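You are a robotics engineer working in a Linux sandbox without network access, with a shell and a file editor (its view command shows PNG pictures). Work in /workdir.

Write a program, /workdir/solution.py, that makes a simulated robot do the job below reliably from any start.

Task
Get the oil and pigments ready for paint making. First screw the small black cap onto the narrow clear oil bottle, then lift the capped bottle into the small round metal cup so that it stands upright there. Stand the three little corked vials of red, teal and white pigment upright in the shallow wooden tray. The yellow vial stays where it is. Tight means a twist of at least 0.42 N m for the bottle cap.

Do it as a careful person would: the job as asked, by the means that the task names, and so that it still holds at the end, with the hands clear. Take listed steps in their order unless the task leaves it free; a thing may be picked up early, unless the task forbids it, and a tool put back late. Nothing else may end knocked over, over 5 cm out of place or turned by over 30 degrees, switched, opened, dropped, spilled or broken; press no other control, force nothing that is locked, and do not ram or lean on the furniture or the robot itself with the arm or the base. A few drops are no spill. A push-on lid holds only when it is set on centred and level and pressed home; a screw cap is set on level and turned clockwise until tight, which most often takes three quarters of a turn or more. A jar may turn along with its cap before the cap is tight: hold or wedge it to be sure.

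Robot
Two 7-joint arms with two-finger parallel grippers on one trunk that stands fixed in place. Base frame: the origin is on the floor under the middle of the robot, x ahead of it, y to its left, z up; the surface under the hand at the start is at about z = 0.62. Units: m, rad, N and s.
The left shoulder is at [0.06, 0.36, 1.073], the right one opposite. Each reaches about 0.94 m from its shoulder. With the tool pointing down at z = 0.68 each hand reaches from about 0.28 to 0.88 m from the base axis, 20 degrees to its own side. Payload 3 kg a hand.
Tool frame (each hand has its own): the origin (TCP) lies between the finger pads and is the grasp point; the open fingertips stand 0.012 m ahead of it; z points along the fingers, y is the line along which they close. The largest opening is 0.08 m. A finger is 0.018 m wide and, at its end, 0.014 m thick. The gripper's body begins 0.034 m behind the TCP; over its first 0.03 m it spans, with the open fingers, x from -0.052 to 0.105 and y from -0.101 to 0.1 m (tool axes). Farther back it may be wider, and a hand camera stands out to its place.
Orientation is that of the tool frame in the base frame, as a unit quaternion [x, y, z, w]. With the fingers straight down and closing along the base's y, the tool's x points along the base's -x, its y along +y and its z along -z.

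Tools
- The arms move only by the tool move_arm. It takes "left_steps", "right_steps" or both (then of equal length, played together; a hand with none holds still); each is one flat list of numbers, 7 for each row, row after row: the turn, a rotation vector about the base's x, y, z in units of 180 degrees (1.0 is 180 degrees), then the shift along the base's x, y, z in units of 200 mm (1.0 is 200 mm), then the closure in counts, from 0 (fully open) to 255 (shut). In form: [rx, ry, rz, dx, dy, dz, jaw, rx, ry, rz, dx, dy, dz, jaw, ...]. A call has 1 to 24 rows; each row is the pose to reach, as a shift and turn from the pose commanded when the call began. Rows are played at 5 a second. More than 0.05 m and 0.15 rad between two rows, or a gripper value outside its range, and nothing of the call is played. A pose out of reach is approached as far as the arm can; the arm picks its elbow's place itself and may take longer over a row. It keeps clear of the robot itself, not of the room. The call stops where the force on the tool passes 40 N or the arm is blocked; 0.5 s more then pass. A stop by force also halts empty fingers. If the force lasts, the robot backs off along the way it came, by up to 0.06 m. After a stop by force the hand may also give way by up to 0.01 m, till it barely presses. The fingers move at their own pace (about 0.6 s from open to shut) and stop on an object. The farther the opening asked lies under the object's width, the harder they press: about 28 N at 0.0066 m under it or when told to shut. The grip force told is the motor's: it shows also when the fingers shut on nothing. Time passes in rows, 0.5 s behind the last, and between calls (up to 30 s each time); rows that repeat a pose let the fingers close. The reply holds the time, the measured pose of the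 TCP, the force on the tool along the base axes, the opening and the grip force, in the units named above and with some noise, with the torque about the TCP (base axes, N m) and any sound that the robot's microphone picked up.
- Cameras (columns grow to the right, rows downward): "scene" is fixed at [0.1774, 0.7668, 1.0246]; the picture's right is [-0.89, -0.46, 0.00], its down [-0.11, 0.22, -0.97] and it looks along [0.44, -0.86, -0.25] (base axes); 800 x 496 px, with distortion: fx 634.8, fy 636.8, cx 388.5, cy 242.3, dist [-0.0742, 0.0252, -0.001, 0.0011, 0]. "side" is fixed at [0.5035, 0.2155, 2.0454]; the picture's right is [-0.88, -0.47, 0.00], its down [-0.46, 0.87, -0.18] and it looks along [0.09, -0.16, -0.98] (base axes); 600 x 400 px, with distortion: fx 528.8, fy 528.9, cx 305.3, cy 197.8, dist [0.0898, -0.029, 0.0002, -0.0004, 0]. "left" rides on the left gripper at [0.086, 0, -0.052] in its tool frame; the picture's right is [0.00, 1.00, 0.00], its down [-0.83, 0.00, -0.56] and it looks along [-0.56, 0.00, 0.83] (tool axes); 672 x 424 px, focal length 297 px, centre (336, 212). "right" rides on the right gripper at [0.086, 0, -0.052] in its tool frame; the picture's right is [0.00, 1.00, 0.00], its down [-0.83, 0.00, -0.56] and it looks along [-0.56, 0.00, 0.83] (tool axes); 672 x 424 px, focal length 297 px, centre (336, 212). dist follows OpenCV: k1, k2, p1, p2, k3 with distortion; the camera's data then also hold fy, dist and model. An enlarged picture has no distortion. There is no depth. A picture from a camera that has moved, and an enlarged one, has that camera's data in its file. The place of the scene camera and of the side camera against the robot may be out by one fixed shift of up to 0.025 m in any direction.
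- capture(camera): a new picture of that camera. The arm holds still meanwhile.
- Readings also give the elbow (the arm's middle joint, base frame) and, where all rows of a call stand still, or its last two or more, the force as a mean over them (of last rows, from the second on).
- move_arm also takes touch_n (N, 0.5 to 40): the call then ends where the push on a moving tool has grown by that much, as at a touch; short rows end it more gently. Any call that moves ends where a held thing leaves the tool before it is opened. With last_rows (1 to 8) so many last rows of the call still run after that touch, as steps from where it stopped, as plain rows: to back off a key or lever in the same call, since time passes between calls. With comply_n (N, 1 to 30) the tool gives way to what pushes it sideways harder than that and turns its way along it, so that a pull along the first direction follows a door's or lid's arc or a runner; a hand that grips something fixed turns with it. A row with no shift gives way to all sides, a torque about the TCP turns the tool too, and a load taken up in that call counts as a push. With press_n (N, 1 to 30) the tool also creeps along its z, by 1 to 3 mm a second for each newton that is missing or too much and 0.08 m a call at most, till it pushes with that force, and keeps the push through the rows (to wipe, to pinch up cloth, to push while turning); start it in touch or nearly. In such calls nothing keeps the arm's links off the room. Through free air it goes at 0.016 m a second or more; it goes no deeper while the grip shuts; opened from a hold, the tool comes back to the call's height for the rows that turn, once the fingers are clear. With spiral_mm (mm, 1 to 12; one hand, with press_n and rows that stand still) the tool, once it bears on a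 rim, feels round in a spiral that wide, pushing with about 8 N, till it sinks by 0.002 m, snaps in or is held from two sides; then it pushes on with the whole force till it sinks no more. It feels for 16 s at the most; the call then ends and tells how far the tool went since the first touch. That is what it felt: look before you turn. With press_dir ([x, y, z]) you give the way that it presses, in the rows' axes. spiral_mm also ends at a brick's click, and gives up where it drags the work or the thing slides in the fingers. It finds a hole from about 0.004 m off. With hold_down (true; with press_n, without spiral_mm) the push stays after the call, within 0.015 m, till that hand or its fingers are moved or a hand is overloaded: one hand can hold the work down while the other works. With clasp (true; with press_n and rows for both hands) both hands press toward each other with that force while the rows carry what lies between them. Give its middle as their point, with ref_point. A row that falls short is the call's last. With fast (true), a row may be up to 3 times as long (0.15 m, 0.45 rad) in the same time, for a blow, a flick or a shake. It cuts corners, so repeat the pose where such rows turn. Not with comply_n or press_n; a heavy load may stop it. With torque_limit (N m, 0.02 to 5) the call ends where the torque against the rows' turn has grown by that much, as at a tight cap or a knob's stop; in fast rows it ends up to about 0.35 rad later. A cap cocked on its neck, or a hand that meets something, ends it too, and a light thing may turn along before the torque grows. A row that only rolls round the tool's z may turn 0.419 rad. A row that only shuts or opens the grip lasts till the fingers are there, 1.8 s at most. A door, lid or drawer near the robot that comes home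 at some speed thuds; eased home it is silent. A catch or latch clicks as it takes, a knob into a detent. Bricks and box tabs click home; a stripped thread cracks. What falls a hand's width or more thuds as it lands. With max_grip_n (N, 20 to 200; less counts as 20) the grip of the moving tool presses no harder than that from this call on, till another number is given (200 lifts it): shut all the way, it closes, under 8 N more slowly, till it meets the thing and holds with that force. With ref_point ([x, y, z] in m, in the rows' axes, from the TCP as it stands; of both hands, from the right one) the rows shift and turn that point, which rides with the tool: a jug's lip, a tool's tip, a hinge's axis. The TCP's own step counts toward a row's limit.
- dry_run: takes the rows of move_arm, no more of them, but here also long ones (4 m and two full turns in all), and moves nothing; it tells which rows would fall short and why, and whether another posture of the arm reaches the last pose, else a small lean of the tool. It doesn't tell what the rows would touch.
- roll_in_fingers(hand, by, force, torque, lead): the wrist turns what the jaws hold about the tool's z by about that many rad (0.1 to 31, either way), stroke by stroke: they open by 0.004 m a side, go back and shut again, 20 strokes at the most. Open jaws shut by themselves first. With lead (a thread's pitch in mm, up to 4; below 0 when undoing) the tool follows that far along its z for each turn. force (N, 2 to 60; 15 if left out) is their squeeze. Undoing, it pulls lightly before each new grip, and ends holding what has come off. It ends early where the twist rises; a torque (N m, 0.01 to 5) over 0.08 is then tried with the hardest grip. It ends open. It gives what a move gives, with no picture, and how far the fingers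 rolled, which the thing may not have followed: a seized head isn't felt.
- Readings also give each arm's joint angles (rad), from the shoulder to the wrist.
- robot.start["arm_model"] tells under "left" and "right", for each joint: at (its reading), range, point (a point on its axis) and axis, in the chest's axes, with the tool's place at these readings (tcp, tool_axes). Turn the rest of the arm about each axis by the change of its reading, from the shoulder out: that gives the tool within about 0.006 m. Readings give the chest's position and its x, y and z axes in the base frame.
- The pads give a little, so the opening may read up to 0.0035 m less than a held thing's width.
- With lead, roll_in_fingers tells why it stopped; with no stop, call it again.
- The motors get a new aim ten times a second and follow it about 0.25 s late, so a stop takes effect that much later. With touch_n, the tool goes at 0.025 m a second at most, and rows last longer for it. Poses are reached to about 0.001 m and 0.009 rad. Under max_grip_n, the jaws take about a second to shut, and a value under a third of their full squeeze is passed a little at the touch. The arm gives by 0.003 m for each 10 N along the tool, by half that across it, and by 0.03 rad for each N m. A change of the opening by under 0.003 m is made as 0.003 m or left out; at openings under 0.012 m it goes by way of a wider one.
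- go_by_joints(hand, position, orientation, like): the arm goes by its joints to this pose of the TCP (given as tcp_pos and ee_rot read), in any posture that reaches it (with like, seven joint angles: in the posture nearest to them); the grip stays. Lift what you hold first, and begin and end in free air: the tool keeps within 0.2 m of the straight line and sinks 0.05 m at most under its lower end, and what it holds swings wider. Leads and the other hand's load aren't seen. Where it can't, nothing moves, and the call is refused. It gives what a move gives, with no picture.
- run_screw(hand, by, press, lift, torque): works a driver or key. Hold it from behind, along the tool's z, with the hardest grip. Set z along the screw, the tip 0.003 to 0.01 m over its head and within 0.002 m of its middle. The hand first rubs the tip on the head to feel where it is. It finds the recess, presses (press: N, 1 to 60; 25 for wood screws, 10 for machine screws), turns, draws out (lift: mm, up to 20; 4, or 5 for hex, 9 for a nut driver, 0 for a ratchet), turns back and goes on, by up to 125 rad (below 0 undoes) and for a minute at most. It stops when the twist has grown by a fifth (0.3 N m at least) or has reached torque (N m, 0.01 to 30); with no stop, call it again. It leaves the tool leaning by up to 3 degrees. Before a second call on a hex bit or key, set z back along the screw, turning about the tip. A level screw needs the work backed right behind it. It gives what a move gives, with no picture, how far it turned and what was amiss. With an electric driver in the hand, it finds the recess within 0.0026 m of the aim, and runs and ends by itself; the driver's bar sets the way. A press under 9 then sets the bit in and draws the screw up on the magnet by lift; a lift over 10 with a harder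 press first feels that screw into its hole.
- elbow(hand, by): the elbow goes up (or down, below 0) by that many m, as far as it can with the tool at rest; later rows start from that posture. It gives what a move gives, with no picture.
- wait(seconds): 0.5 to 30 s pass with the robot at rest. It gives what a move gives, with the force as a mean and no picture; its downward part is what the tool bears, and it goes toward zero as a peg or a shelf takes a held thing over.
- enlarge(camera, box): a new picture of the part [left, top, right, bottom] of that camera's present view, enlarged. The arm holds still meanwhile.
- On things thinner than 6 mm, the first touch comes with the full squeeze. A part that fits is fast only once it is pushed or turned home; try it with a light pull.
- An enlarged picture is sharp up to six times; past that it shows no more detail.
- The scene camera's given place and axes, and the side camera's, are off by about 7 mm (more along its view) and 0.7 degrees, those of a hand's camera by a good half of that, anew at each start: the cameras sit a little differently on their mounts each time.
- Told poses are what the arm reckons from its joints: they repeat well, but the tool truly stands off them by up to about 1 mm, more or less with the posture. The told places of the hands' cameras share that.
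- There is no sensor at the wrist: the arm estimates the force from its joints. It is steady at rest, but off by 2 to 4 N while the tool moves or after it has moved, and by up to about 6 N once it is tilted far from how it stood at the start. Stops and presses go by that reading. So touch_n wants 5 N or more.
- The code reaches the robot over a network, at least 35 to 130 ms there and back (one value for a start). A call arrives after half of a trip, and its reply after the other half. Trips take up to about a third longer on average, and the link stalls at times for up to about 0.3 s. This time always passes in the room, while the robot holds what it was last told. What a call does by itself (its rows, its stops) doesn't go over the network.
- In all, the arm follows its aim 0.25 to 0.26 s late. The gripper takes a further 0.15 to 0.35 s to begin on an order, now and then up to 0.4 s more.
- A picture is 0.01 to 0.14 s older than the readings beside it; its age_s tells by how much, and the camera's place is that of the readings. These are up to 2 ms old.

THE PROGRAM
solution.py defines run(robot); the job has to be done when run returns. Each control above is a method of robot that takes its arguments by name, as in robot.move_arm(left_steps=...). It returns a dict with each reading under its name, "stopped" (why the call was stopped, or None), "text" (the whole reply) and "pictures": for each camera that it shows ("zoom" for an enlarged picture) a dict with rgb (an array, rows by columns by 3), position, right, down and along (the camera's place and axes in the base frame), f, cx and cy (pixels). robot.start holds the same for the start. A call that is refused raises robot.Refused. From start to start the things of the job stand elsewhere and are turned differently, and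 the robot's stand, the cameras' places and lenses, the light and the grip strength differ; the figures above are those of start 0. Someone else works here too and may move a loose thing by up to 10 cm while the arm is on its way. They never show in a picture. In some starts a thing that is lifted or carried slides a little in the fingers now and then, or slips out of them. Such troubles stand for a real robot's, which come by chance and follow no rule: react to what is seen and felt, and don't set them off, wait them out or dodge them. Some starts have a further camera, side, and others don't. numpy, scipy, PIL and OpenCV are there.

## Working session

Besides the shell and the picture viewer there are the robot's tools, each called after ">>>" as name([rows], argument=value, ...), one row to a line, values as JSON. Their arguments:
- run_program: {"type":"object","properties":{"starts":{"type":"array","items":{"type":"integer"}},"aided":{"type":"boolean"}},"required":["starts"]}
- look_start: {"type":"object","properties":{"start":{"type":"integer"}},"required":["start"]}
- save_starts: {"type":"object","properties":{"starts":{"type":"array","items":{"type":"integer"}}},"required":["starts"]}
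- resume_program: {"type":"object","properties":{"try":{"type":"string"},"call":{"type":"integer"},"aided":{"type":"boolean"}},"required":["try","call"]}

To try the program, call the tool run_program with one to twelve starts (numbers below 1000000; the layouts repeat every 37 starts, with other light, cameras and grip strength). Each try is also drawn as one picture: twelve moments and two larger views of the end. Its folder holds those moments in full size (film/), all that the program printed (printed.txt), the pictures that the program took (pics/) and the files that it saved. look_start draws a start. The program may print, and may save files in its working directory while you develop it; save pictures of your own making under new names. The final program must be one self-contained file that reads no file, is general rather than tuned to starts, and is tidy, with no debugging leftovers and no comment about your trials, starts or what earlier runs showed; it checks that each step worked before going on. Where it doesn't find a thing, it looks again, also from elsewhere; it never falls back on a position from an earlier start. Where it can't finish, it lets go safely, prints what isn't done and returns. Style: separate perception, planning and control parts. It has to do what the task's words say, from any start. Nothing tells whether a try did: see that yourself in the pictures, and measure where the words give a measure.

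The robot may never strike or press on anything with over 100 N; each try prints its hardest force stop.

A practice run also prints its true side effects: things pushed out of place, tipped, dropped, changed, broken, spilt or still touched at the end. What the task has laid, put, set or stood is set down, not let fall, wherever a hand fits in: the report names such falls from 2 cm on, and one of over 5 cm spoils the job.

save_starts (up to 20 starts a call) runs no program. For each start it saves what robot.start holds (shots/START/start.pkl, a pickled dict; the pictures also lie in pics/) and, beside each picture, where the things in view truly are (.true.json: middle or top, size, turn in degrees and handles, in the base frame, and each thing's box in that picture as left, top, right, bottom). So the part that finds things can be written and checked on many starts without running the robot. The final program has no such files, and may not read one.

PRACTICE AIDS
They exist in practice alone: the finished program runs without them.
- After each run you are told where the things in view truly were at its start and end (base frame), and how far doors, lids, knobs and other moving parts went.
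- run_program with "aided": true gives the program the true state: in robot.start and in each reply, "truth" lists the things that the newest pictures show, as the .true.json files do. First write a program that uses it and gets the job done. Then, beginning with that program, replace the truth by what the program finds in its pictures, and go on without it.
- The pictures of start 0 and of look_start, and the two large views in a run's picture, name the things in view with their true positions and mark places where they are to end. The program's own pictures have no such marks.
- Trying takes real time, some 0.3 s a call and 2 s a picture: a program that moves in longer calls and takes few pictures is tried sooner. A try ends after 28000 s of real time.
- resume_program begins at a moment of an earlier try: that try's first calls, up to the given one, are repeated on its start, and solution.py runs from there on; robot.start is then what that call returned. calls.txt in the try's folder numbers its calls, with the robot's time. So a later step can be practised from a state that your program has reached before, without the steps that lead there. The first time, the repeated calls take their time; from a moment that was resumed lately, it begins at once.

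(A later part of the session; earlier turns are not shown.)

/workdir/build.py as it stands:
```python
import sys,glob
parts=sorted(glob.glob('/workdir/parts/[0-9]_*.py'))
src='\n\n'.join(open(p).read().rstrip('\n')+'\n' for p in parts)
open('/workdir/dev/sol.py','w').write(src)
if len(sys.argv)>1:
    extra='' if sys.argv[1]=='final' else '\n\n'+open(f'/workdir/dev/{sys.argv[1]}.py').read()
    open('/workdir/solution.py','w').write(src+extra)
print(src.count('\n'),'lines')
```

```bash
cd /workdir; sed -n 1,300p parts/3_control.py
```

```text
# ======================================================================================
# Control: moves
# ======================================================================================

class Hands:
    """The robot's two arms: their readings, and moves given as poses in the base frame."""

    def __init__(self, robot):
        self.robot, self.readings = robot, robot.start
        self.arms = {hand: Arm(robot.start, hand) for hand in HANDS}
        self.jaw = dict.fromkeys(HANDS, WIDEST)
        self.aim = {hand: self.pose(hand) for hand in HANDS}

    def read(self, hand, what):
        return np.array(self.readings[f"{hand}_{what}"], float)

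    def pose(self, hand):
        return self.read(hand, "tcp_pos"), Rotation.from_quat(self.read(hand, "ee_rot")).as_matrix()

    def joints(self, hand):
        return self.read(hand, "joint angles")

    def opening(self, hand):
        return float(self.read(hand, "opening"))

    def balls(self, hand):
        return self.arms[hand].balls(self.joints(hand), self.opening(hand))

    def play(self, hand, turns, shifts, **options):
        """One call of move_arm. Returns why it stopped, or None."""
        counts = np.clip(255 * (1 - self.jaw[hand] / WIDEST), 0, 255)
        rows = np.c_[np.divide(turns, np.pi), np.divide(shifts, 0.2), np.full(len(turns), counts)]
        self.readings = self.robot.move_arm(**{f"{hand}_steps": rows.ravel().tolist()}, **options)
        pos, rot = self.aim[hand]
        off_course = self.readings["stopped"] or "press_n" in options or "out of reach" in self.readings["text"]
        self.aim[hand] = self.pose(hand) if off_course else (pos + shifts[-1], turn(turns[-1]) @ rot)
        return self.readings["stopped"]

    def stay(self, hand, rows, **options):
        return self.play(hand, np.zeros((rows, 3)), np.zeros((rows, 3)), **options)

    def follow(self, hand, positions, rotations, step=0.025, **options):
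        """Go through the poses in rows of at most step. Returns why the move stopped, or None."""
        pos, rot = self.aim[hand]
        positions, rotations = np.vstack([pos, positions]), np.concatenate([rot[None], rotations])
        turns = turn_between(rotations[:-1], rotations[1:])
        rows = np.maximum(norm(np.diff(positions, axis=0)) / step, norm(turns) / min(0.14, 5 * step + 0.02)) + 1e-6
        marks = np.r_[0, np.cumsum(rows)]
        at = np.interp(np.linspace(0, marks[-1], int(np.ceil(marks[-1])) + 1)[1:], marks, np.arange(len(marks)))
        leg = np.minimum(at.astype(int), len(rows) - 1)
        share = (at - leg)[:, None]
        path = positions[leg] + share * (positions[leg + 1] - positions[leg])
        facing = turn(share * turns[leg]) @ rotations[leg]
        for first in range(0, len(path), 24):
            part = slice(first, first + 24)
            pos, rot = self.aim[hand]
            if norm(path[first] - pos) > 0.05 or norm(turn_between(rot, facing[first])) > 0.15:
                return "the way is out of reach"
            stopped = self.play(hand, turn_between(rot, facing[part]), path[part] - pos, **options)
            if stopped:
                return stopped
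        return None

    def move(self, hand, pos, rot=None, step=0.025, **options):
        return self.follow(hand, pos[None], (self.aim[hand][1] if rot is None else rot)[None], step, **options)

    def settle(self, hand, pos, rot, tolerance):
        """Close the last small gap to a pose in free air, aiming past it by what the arm lags."""
        for _ in range(2):
            (at, facing), (aim_pos, aim_rot) = self.pose(hand), self.aim[hand]
            if norm((pos - at)[:2]) < tolerance and norm(pos - at) < 2 * tolerance and norm(turn_between(facing, rot)) < 0.012:
                return
            if norm(pos - aim_pos) < tolerance / 2:
                expect_free(self.move(hand, aim_pos + 0.7 * (pos - at), rot, 0.01))
            else:
                expect_free(self.move(hand, pos, rot, 0.01))
        if norm(pos - self.pose(hand)[0]) > 0.004:
            raise Trouble(f"the {hand} hand does not reach its place")

    def set_opening(self, hand, width):
        self.jaw[hand] = width
        self.stay(hand, 1)

    def go(self, hand, postures):
        """Go by the joints through the postures, in stretches short enough to keep to the planned line."""
        for posture in postures:
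            start = self.joints(hand)
            for joints in np.linspace(start, posture, 2 + int(np.abs(posture - start)[:6].max() / 1.2))[1:]:
                expect_free(self.go_stretch(hand, joints))

    def go_stretch(self, hand, joints):
        """Where the robot refuses a move by the joints, the tool feels its way along the same line in rows."""
        pos, rot = self.arms[hand].pose(joints)
        try:
            self.readings = self.robot.go_by_joints(hand=hand, position=pos.tolist(), like=joints.tolist(),
                                                    orientation=Rotation.from_matrix(rot).as_quat().tolist())
        except self.robot.Refused:
            return self.follow(hand, *self.arms[hand].pose(np.linspace(self.joints(hand), joints, 13)[1:]), touch_n=15)
        self.aim[hand] = self.pose(hand) if self.readings["stopped"] else (pos, rot)
        return self.readings["stopped"]

    def twist(self, hand):
        """The torque about the vertical between that hand and the other, as both of them feel it."""
        return (self.read(hand, "ft_torque")[2] - self.read(OTHER[hand], "ft_torque")[2]) / 2


def expect_free(stopped):
    if stopped:
        raise Trouble(f"a move was stopped: {stopped}")


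# ======================================================================================
# Control: skills
# ======================================================================================

class Worker:
    """Looks, picks, carries and screws, checking each step."""
    SURVEY = ((0.55, 0.08, 1.03, 45, -15), (0.52, 0.18, 0.93, -15, 0), (0.55, 0.12, 1.05, -70, -15))
    NEARBY = 0.15
    TIGHT = 0.42

    def __init__(self, robot):
        self.robot, self.hands, self.eyes = robot, Hands(robot), Eyes()
        self.loads = dict.fromkeys(HANDS)
        self.ways_out = {hand: [] for hand in HANDS}
        self.tried, self.missing = [], set()
        self.latest, self.screwed = HANDS[0], False

    @property
    def things(self):
        return self.eyes.things

    def carried(self):
        return {load.held.name for load in self.loads.values() if load}

    def load_now(self, hand):
        return self.loads[hand].held.carried_to(*self.hands.pose(hand))

    def unload(self, hand):
        """From now on the hand carries nothing, and what it carried has to be sought."""
        self.eyes.dropped(self.load_now(hand))
        self.loads[hand] = None

    # ---- looking

    def view(self, hand, picture=None):
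        hands, other = self.hands, OTHER[hand]
        picture = picture or self.robot.capture(camera=hand)["pictures"][hand]
        other_arm = np.vstack([hands.balls(other), screen_balls([self.load_now(other)] if self.loads[other] else [])])
        return self.eyes.tune(View(hand, picture, hands.pose(hand), hands.opening(hand), other_arm,
                                   self.loads[hand] and self.load_now(hand)))

    def survey(self):
        """Picture the bench from high up with both hands, and find everything on it."""
        views = [self.view(hand, self.robot.start["pictures"].get(hand)) for hand in HANDS]
        rests = {hand: arm.pose(arm.rest) for hand, arm in self.hands.arms.items()}
        self.hands.move(HANDS[1], *rests[HANDS[1]], step=0.045)
        for hand in HANDS:
            for pos, rot in [viewpoint(hand, *place) for place in self.SURVEY] + [rests[hand]]:
                self.hands.move(hand, pos, rot, 0.045)
                views.append(self.view(hand))
        self.eyes.survey(views)

    def look(self, hand, name, insist=False):
        """Look afresh with that hand's camera, and with the other's if the named thing doesn't show or one is lost.

        Returns whether anything has been moved.
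        """
        views, seen, skip, before = [], {None}, self.carried() | self.missing, dict(self.things)
        for camera in (hand, OTHER[hand]):
            views.append(self.view(camera))
            seen |= self.eyes.update(views[-1], skip) | self.eyes.search(views, skip, self.NEARBY)
            if self.loads[camera]:
                self.loads[camera].held = self.eyes.measure_load(views[-1]).seen_from(*self.hands.pose(camera))
            if name in seen and self.eyes.lost <= skip:
                break
        if insist and name not in seen:
            self.eyes.lost.add(name)
            self.eyes.search(views, skip, self.NEARBY)
        if name in self.eyes.lost:
            raise Trouble(f"the {name} is not to be seen where it was")
        return any(norm(self.things[name].middle - thing.middle) > 0.015 for name, thing in before.items())

    def overview(self):
        """Look over the bench from more and more places, until each thing has shown or the places are used up."""
        self.rest_both()
        views, unseen = [], set(self.eyes.shapes)
        for hand, *pose in [(hand,) for hand in HANDS] + plan_viewpoints():
            if pose:
                self.rest(OTHER[hand])
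                joints, reached = self.hands.arms[hand].natural(*pose)
                way = reached and plan_transit(self.space(hand), joints)
                if not way:
                    continue
                self.hands.go(hand, way)
            views.append(self.view(hand))
            unseen -= self.eyes.update(views[-1], ())
            if len(views) > 4:
                self.eyes.lost |= unseen
            unseen = unseen - self.eyes.search(views, (), np.inf if len(views) > 3 else self.NEARBY) | self.eyes.lost
            if not unseen:
                break
        self.missing = set(self.eyes.lost)

    def find(self, *names):
        """The named things, after a new look over the bench if anything has got lost."""
        if self.eyes.lost - self.missing:
            self.overview()
        for name in self.eyes.lost.intersection(names):
            raise Impasse(f"the {name} is nowhere to be found")
        return [self.things[name] for name in names]

    # ---- getting about

    def space(self, hand, other_at_rest=False):
        hands, other = self.hands, self.hands.arms[OTHER[hand]]
        balls = other.balls(other.rest, WIDEST) if other_at_rest else hands.balls(OTHER[hand])
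        things = [thing for name, thing in self.things.items() if name not in self.carried()]
        return Space(hands.arms[hand], hands.joints(hand), self.eyes.bench, things, balls, self.tried)

    def spaces(self):
        return [self.space(hand, other_at_rest=True) for hand in HANDS]

    def transit(self, hand, joints):
        way = plan_transit(self.space(hand), joints, self.hands.opening(hand))
        if way is None:
            raise Trouble(f"no free way for the {hand} arm")
        self.hands.go(hand, way)

    def rest(self, hand):
        if np.abs(self.hands.joints(hand) - self.hands.arms[hand].rest).max() > 0.3:
            self.transit(hand, self.hands.arms[hand].rest)

    def rest_both(self):
        """The arm that came last goes back first, unless the other is in its way."""
        self.attempt(self.rest, self.latest)
        self.rest(OTHER[self.latest])
        self.rest(self.latest)

    def move_in(self, hand, pos, rot, step, touch):
        """A guarded move toward something, remembered so that the hand can leave the same way."""
        self.ways_out[hand].append(self.hands.aim[hand][0])
        return self.hands.move(hand, pos, rot, step, touch_n=touch)

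    def back_out(self, hand):
        while self.ways_out[hand]:
            expect_free(self.hands.move(hand, self.ways_out[hand].pop(), step=0.015))

    def let_go(self, hand):
        if self.hands.jaw[hand] == 0:
            self.hands.set_opening(hand, self.hands.opening(hand) + RELEASE_PLAY + 0.002)
        self.loads[hand] = None
        self.back_out(hand)

    # ---- picking and placing

    def take_hold(self, grasp, stations):
        """Come to a grasp by way of the stations, following the thing with the camera while the way is free, and close."""
        hand, hands, planned = grasp.hand, self.hands, grasp.load.held.carried_to(grasp.pos, grasp.rot)
        name, pos, self.latest = planned.name, grasp.pos, hand
        self.tried.append(grasp)
        self.transit(hand, grasp.postures[-1])
        hands.set_opening(hand, grasp.opening)
        for k, station in enumerate(stations):
            if k and self.move_in(hand, pos + station, grasp.rot, 0.006, 10):
                raise Trouble(f"the hand touched something on the way to the {name}")
            changed, before = self.look(hand, name, insist=not k), pos
            pos = grasp.pos + self.things[name].grip_point - planned.grip_point
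            if norm(pos - before) > (0.012 if k else 0.04) or norm(self.things[name].axis - planned.axis) > 0.15:
                raise Trouble(f"the {name} is not where it was")
            if ((changed or norm(pos - grasp.pos) > 0.008)
                    and not self.space(hand).without(name).allows(pos + stations[k:], grasp.rot, grasp.opening)):
                raise Trouble(f"the way to the {name} is no longer free")
            hands.settle(hand, pos + station, grasp.rot, 0.003 if station.any() else 0.0008)
        self.close_on(hand, name, grasp.load.width)
        self.tried.pop()

    def close_on(self, hand, name, width):
        hands = self.hands
        hands.set_opening(hand, 0.0)
        if not -0.008 < hands.opening(hand) - width < 0.003:
            raise Trouble(f"the fingers did not close on the {name} as expected")

    def pick(self, grasp):
        self.take_hold(grasp, (RISE[-1], np.zeros(3)))
        self.loads[grasp.hand] = replace(grasp.load)
        self.ways_out[grasp.hand].clear()

    def check_grip(self, hand, stopped=None):
        if "left the tool" in str(self.hands.readings["stopped"]):
            self.hands.stay(hand, 3)
        if self.hands.opening(hand) < self.loads[hand].width / 2:
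            name = self.loads[hand].held.name
            self.unload(hand)
            raise Trouble(f"the {name} slipped out of the fingers")
        expect_free(stopped)

    def carry(self, hand, planner, target=None):
        """Carry the load to above its place, following the target with the camera. Returns the place."""
        hands = self.hands
```

```bash
cd /workdir; sed -n 300,600p parts/3_control.py; cat dev/spy.py
```

```text
        hands = self.hands
        for _ in range(4):
            here = Grasp(hand, *hands.aim[hand], hands.joints(hand)[None], 0.0, self.loads[hand])
            plan = planner(self.space(hand), [here])
            if not plan:
                raise Trouble(f"no free way for the {here.load.held.name}")
            route, foot = lowered(self.space(hand), *plan), plan[1].foot
            anchor = target and self.things[target].local(foot)
            self.check_grip(hand, hands.move(hand, route.pos[0], route.rot[0], 0.015))
            far = int(np.sum(norm((route.pos - route.pos[-1])[:, :2]) > 0.12))
            parts = [slice(far), slice(far, None)] if target and far > 4 else [slice(None)]
            sole = here.load.sole
            for part in parts:
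                if norm(here.load.sole - sole) > 0.007:
                    raise Trouble(f"the {here.load.held.name} has slid in the fingers")
                self.check_grip(hand, hands.follow(hand, route.pos[part], route.rot[part], 0.02))
                changed = self.look(hand, target)
                if target:
                    foot = self.things[target].pos + self.things[target].rot @ anchor
                if changed or norm(foot - route.foot) > 0.008:
                    break
            else:
                return foot
        raise Trouble("things keep moving")

    def line_up(self, hand, foot):
        """Bring the load level and exactly over the place. Returns the tool's pose with the load set down."""
        load, (pos, rot) = self.loads[hand], self.hands.aim[hand]
        rot = aligning(rot @ load.up) @ rot
        down = foot - rot @ load.sole
        self.hands.settle(hand, np.r_[down[:2], pos[2]], rot, 0.0006 if load.held.shape is CAP else 0.001)
        self.check_grip(hand)
        return down, rot

    def lower(self, hand, down, rot, beyond):
        """Lower the load until it bears. Returns how far above the pose down that was."""
        hands = self.hands
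        self.ways_out[hand].append(np.r_[down[:2], max(hands.pose(hand)[0][2], down[2] + HOVER)])
        stopped = hands.pose(hand)[0][2] > down[2] + 0.012 and hands.move(hand, down + 0.01 * UP, rot, 0.005, touch_n=7)
        self.check_grip(hand)
        if not stopped:
            stopped = hands.move(hand, down - beyond * UP, rot, 0.0015, touch_n=5)
            self.check_grip(hand)
        return hands.pose(hand)[0][2] - down[2] if stopped else -np.inf

    def set_down(self, hand, foot):
        name = self.loads[hand].held.name
        if not abs(self.lower(hand, *self.line_up(hand, foot), 0.02)) < 0.02:
            raise Trouble(f"the {name} did not come to rest where it should")
        self.eyes.note(self.eyes.rested(self.load_now(hand)), 0.003)
        self.let_go(hand)
        self.look(hand, name, insist=True)

    def transfer(self, grasp, planner, target=None):
        self.rest(OTHER[grasp.hand])
        self.pick(grasp)
        if target:
            self.look(grasp.hand, target)
        self.set_down(grasp.hand, self.carry(grasp.hand, planner, target))

    def shift(self, grasp, route, heights=BENCH_HEIGHTS):
        """Move a thing to another spot of the bench."""
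        self.transfer(grasp, partial(plan_route, goal=Goal(route.foot[None], np.zeros(1), heights)))

    def stand_up(self, *things):
        """Do the next step toward standing one of the fallen things up."""
        for thing in things:
            plan = plan_righting(self.spaces(), thing)
            if plan:
                return self.shift(*plan)
        raise Impasse(f"no way to stand the {things[0].name} up")

    def deliver(self, things, target, goal_of):
        """Take one of the things to the target, or first to a spot from which that can be done."""
        goal = goal_of()
        plan = plan_delivery(self.spaces(), things, goal)
        if not plan:
            raise Impasse(f"no way to bring the {' or the '.join(thing.name for thing in things)} to the {target}")
        if norm(goal.feet - plan[1].foot).min() > 1e-6:
            return self.shift(*plan)
        known = self.things[target].pos

        def planner(space, grasps):
            unmoved = norm(self.things[target].pos - known) < 0.008
            return unmoved and plan_route(space, grasps, goal) or plan_route(space, grasps, goal_of())

        return self.transfer(plan[0], planner, target)

    def put_aside(self, hand):
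        self.back_out(hand)
        thing = self.load_now(hand)
        spots = free_spots(self.eyes.bench, self.space(hand).things, thing, thing.pos, 120)[::3]
        self.set_down(hand, self.carry(hand, partial(plan_route, goal=bench_goal(spots, thing.pos, BENCH_HEIGHTS + (0.2,)))))

    def put_straight_down(self, hand):
        pos, rot = self.hands.aim[hand]
        self.lower(hand, pos + (BENCH_Z - self.load_now(hand).sole()[2]) * UP, rot, 0.015)
        self.unload(hand)

    def free_hands(self):
        """Set down whatever is carried, on a free spot or else where it is, and let go with both hands."""
        for hand in (self.latest, OTHER[self.latest]):
            for put_down in (self.put_aside, self.put_aside, self.put_straight_down):
                if self.loads[hand]:
                    self.attempt(put_down, hand)
            self.attempt(self.let_go, hand)
            self.attempt(self.rest, hand)

    def attempt(self, action, *arguments):
        """Do something that may go wrong. Returns what went wrong, or None."""
        try:
            action(*arguments)
        except (Trouble, self.robot.Refused) as trouble:
            print("Trouble:", trouble)
            return trouble
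        return None

    # ---- the cap

    def hold_bottle(self, hold):
        back = -HOLD_STANDOFF * unit(hold.rot[:, 2] * (1, 1, 0))
        self.take_hold(hold, (back + HOLD_RISE * UP, back, np.zeros(3)))
        self.eyes.note(self.things["bottle"], 0.004)

    def seat_cap(self, hand):
        """Set the carried cap on the neck so that it sinks to the start of the thread."""
        hands = self.hands
        foot = self.carry(hand, lambda space, grasps: plan_cap_route(space, grasps, self.things["bottle"]), "bottle")
        down, rot = self.line_up(hand, foot)
        height = self.lower(hand, down - SEATED * UP, rot, 0.006)
        if height > SEATED / 2:
            hands.stay(hand, 10, press_n=8, spiral_mm=6)
            self.check_grip(hand)
            height = hands.pose(hand)[0][2] - down[2] + SEATED
        if not abs(height) < SEATED / 2:
            raise Trouble("the cap does not sit on the neck")

    def regrip_cap(self, hand, pos, rot):
        """Close the opened fingers on the cap again, from that pose."""
        expect_free(self.hands.move(hand, pos, rot))
        self.close_on(hand, "cap", CAP.grip_width)

    def turn_cap(self, hand, start, limit):
        """Turn the gripped cap clockwise by one stroke, or until it takes the twist limit. Returns whether it does."""
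        hands, slack = self.hands, self.hands.twist(hand)
        stiff = hands.play(hand, np.outer(np.linspace(0, -STROKE, 15)[1:], UP), np.zeros((14, 3)),
                           press_n=4 if self.screwed else 6, torque_limit=0.3)
        for _ in range(12 if stiff else 0):
            if hands.twist(hand) - slack > limit:
                return True
            if turn_between(hands.pose(hand)[1], start)[2] > STROKE + 0.15:
                break
            hands.play(hand, [-0.06 * UP], [np.zeros(3)])
        return False

    def screw_cap(self, hand):
        """Turn the seated cap, stroke by stroke, until it takes well over the twist asked for."""
        hands, load, cap, rot = self.hands, self.loads[hand], self.load_now(hand), self.hands.pose(hand)[1]
        pos, start = cap.grip_point, aligning(-rot[:, 2]) @ rot
        self.unload(hand)
        if norm(pos - hands.pose(hand)[0]) > 0.0015 or norm(turn_between(rot, start)) > 0.03:
            hands.set_opening(hand, CAP.grip_width + RELEASE_PLAY)
            self.regrip_cap(hand, pos, start)
        for _ in range(10):
            if self.turn_cap(hand, start, self.TIGHT + 0.22 if self.screwed else 0.25) and not self.screwed:
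                self.loads[hand] = replace(load, held=cap.seen_from(pos, start))
                hands.move(hand, pos, start)
                raise Trouble("the cap sits cocked on the neck")
            turned, loaded = turn_between(hands.pose(hand)[1], start)[2], hands.twist(hand)
            self.screwed = self.screwed or turned > STROKE / 2
            hands.set_opening(hand, CAP.grip_width + RELEASE_PLAY)
            if loaded - hands.twist(hand) > self.TIGHT + 0.1:
                return self.eyes.capped()
            pos = pos - PITCH * turned / (2 * np.pi) * UP
            self.regrip_cap(hand, pos, start)
        self.screwed = False
        raise Trouble("the cap does not get tight")


# ======================================================================================
# Control: the job
# ======================================================================================

class Job:
    """The task's steps in their order. Each is begun anew, from what is seen, until it is done."""
    PATIENCE, TROUBLE_COST, IMPASSE_COST = 30, 3, 12

    def __init__(self, worker):
        self.worker, self.things = worker, worker.things
        self.bottle_placed = self.checked = False

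    def cap_bottle(self):
        worker = self.worker
        bottle, cap = worker.find("bottle", "cap")
        fallen = [thing for thing in (bottle, cap) if not thing.upright]
        if fallen:
            return worker.stand_up(*fallen)
        worker.screwed = worker.screwed and cap.pos[2] > BENCH_Z + BODY_HEIGHT
        capping = plan_capping(worker.spaces(), bottle, cap)
        move = (not capping or capping.cost > 5 and not self.bottle_placed) and plan_work_spot(worker.spaces(), bottle, cap)
        if move:
            worker.shift(*move, OPEN_BOTTLE_HEIGHTS)
        elif not capping:
            raise Impasse("no way to hold the bottle and reach it with the cap")
        self.bottle_placed = True
        if not move:
            holder, turner = capping.hold.hand, capping.grasp.hand
            worker.rest(turner)
            worker.hold_bottle(capping.hold)
            worker.pick(capping.grasp)
            if not worker.screwed:
                worker.seat_cap(turner)
            worker.screw_cap(turner)
            worker.let_go(turner)
            worker.rest(turner)
            worker.let_go(holder)
        return None

    def bottle_into_cup(self):
        worker = self.worker
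        bottle, _ = worker.find("bottle", "cup")
        if self.in_cup():
            return
        if bottle.upright:
            worker.deliver([bottle], "cup", lambda: cup_goal(worker.spaces(), self.things["cup"]))
        else:
            worker.stand_up(bottle)

    def vial_into_tray(self):
        worker = self.worker
        waiting = [name for name in VIALS if not self.in_tray(name)]
        _, *vials = worker.find("tray", *([name for name in waiting if name not in worker.missing] or waiting))
        vials = [vial for vial in vials if not self.in_tray(vial.name)]
        fallen = [vial for vial in vials if not vial.upright]
        if fallen:
            worker.stand_up(*fallen)
        elif vials:
            worker.deliver(vials, "tray", lambda: tray_goal(worker.spaces(), self.things["tray"], vials))

    def check(self):
        self.worker.overview()
        self.worker.rest_both()
        self.checked = True

    def stands(self, name):
        return name not in self.worker.eyes.lost and self.things[name].upright

    def in_cup(self):
        return self.stands("bottle") and "cup" in self.things and norm((self.things["bottle"].pos - self.things["cup"].pos)[:2]) < 0.02

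    def in_tray(self, name):
        return (self.stands(name) and "tray" in self.things
                and (np.abs(self.things["tray"].local(self.things[name].pos)[:2]) < TRAY_HALF - TRAY_WALL).all())

    def open_steps(self):
        """What is not done yet, in the order of the job, each with the step that does it if there is one."""
        capped, waiting = "cap" not in self.worker.eyes.shapes, [name for name in VIALS if not self.in_tray(name)]
        steps = [(capped, "the cap is not tight on the bottle", self.cap_bottle),
                 (self.in_cup(), "the bottle does not stand in the cup", capped and self.bottle_into_cup),
                 (not waiting, f"vials that do not stand in the tray: {', '.join(waiting)}", self.vial_into_tray),
                 (self.checked, "the hands are not back and the work is not checked", self.check)]
        return {text: step for done, text, step in steps if not done}

    def do(self):
        worker, spent = self.worker, Counter()
        while steps := [(text, step) for text, step in self.open_steps().items() if step and spent[text] < self.PATIENCE]:
            text, step = steps[0]
            self.checked = False
            trouble = worker.attempt(step)
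            spent[text] += self.IMPASSE_COST if isinstance(trouble, Impasse) else self.TROUBLE_COST if trouble else 1
            if trouble:
                worker.free_hands()
            if trouble and spent[text] < self.PATIENCE:
                worker.attempt(worker.overview)


def run(robot):
    job = Job(Worker(robot))
    if not job.worker.attempt(job.worker.survey):
        job.do()
    for text in job.open_steps():
        print("Not done:", text)
# ---- dev: records views and calls
import pickle, time, os
LOG=dict(views=[],calls=[])
TRACE=open('trace.txt','w'); _print=print; SPY=[]
START=int(os.getcwd().split('start')[-1]) if 'start' in os.getcwd() else -1
def print(*a,file=None,**k):
    _print('#%d t%.0f'%(len(LOG['calls']),SPY[0].t if SPY else 0),*a,file=TRACE,flush=True,**k)
    if file is None: _print('#%d'%len(LOG['calls']),*a,**k)
class Spy:
    def __init__(s,r): s.r=r; s.start=r.start; s.Refused=r.Refused; s.truth=r.start.get('truth'); s.t=0; s.n=0; LOG['start']={k:v for k,v in r.start.items() if k!='pictures'}; SPY.append(s)
    def __getattr__(s,name):
        def f(**kw):
            w=time.time(); out=getattr(s.r,name)(**kw); s.n+=1; LOG.setdefault('real',[]).append(time.time()-w)
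            if out.get('truth') is not None and out.get('pictures'): s.truth=out['truth']
            s.t=out.get('t',s.t)
            LOG['calls'].append((name,kw,{k:v for k,v in out.items() if k!='pictures'})); return out
        return f
_vinit=View.__init__
def vinit(self,hand,picture,*a): _vinit(self,hand,picture,*a); self.picture=picture
View.__init__=vinit
def _state(things): return {n:(t.pos.copy(),t.rot.copy(),t.shape is CAPPED_BOTTLE) for n,t in things.items()}
_view=Worker.view
def view(self,hand,picture=None):
    v=_view(self,hand,picture); v.truth=self.robot.truth; v.index=len(LOG['views']); pic=dict(v.picture); pic['rgb']=cv2.imencode('.png',pic['rgb'])[1]
    L=v.load
    LOG['views'].append(dict(hand=hand,pic=pic,pose=self.hands.pose(hand),opening=self.hands.opening(hand),other=v.other_arm,load=L and (L.name,L.pos,L.rot),truth=v.truth,t=self.robot.t,call=self.robot.n,
        carried=self.carried(),known=_state(self.things),lost=set(self.eyes.lost)))
    return v
Worker.view=view
_update=Eyes.update
_search=Eyes.search
def update(self,views,skip,*a,f=_update):
    old=dict(self.things); lost=set(self.lost); seen=f(self,views,skip,*a); k=(views if f is _update else views[-1]).index
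    if k==9 and f is _search: return seen
    LOG['views'][k].update(after=_state(self.things),seen=set(seen))
    for n in self.lost-lost: print('  v%d lost'%k,n,file=TRACE)
    for n in seen:
        t=self.things[n]
        if n in lost or norm(t.middle-old[n].middle)>0.004 or t.axis@old[n].axis<0.95: print('  v%d'%k,n,'found' if n in lost else 'moved %.1f'%(1e3*norm(t.middle-old[n].middle)),t.middle.round(3),t.axis.round(2),file=TRACE)
    return seen
Eyes.update=update; Eyes.search=lambda self,*a: update(self,*a,f=_search)
_ml=Eyes.measure_load
def ml(self,v):
    t=_ml(self,v); d=(t.pos-v.load.pos)@v.pose[1]*1e3
    if norm(d)>1.5: print('  v%d slid'%v.index,t.name,d.round(1),'tilt %.0f'%np.degrees(norm(turn_between(t.rot,v.load.rot))),file=TRACE)
    return t
Eyes.measure_load=ml
def _trace(name):
    f=getattr(Worker,name)
    def g(self,*a,**k):
        d=[x if isinstance(x,str) else '%s %s tilt%d %s c%.1f'%(x.load and x.load.held.name,x.hand,round(np.degrees(np.arcsin(-x.rot[2,0]))),x.pos.round(3),x.cost) if isinstance(x,Grasp) else x.round(3) if isinstance(x,np.ndarray) else '' for x in a]
        print(name,*d,file=TRACE); r=f(self,*a,**k)
        if name=='lower': print('   height %.1f'%(r*1e3),file=TRACE)
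        return r
    setattr(Worker,name,g)
for _n in('pick','set_down','hold_bottle','overview','stand_up','put_aside','screw_cap'): _trace(_n)
_lower=Worker.lower
def lower(self,*a): r=_lower(self,*a); print('   height %.1f'%(r*1e3),file=TRACE); return r
Worker.lower=lower
_run=run
def run(robot):
    t=time.time(); s=Spy(robot)
    try: _run(s)
    finally:
        pickle.dump(LOG,open('log.pkl','wb')); print('END views',len(LOG['views']),'sim %.0f real %.0f'%(s.t,time.time()-t))
```

```bash
cd /workdir; cp -r parts old/parts_f; python3 build.py spy; cat dev/sum.py
```

```text
2027 lines
import sys,glob,re
for r in sorted(glob.glob(f'/workdir/runs/{sys.argv[1]}*/trace.txt'),key=lambda r:int(re.search(r'start(\d+)',r)[1])):
    L=open(r).read().splitlines(); print('==',r.split('/')[-2],L[-1] if L else '')
    for l in L:
        m=re.search(r'height (\S+)',l); s=re.search(r'slid \w+ \[([^\]]*)\]',l)
        if re.search('Trouble|Not done|lost|found|moved|SAB|MOV',l) or m and abs(float(m[1]))>3 or s and max(abs(float(x)) for x in s[1].split())>4: print('  ',l[:150])
```

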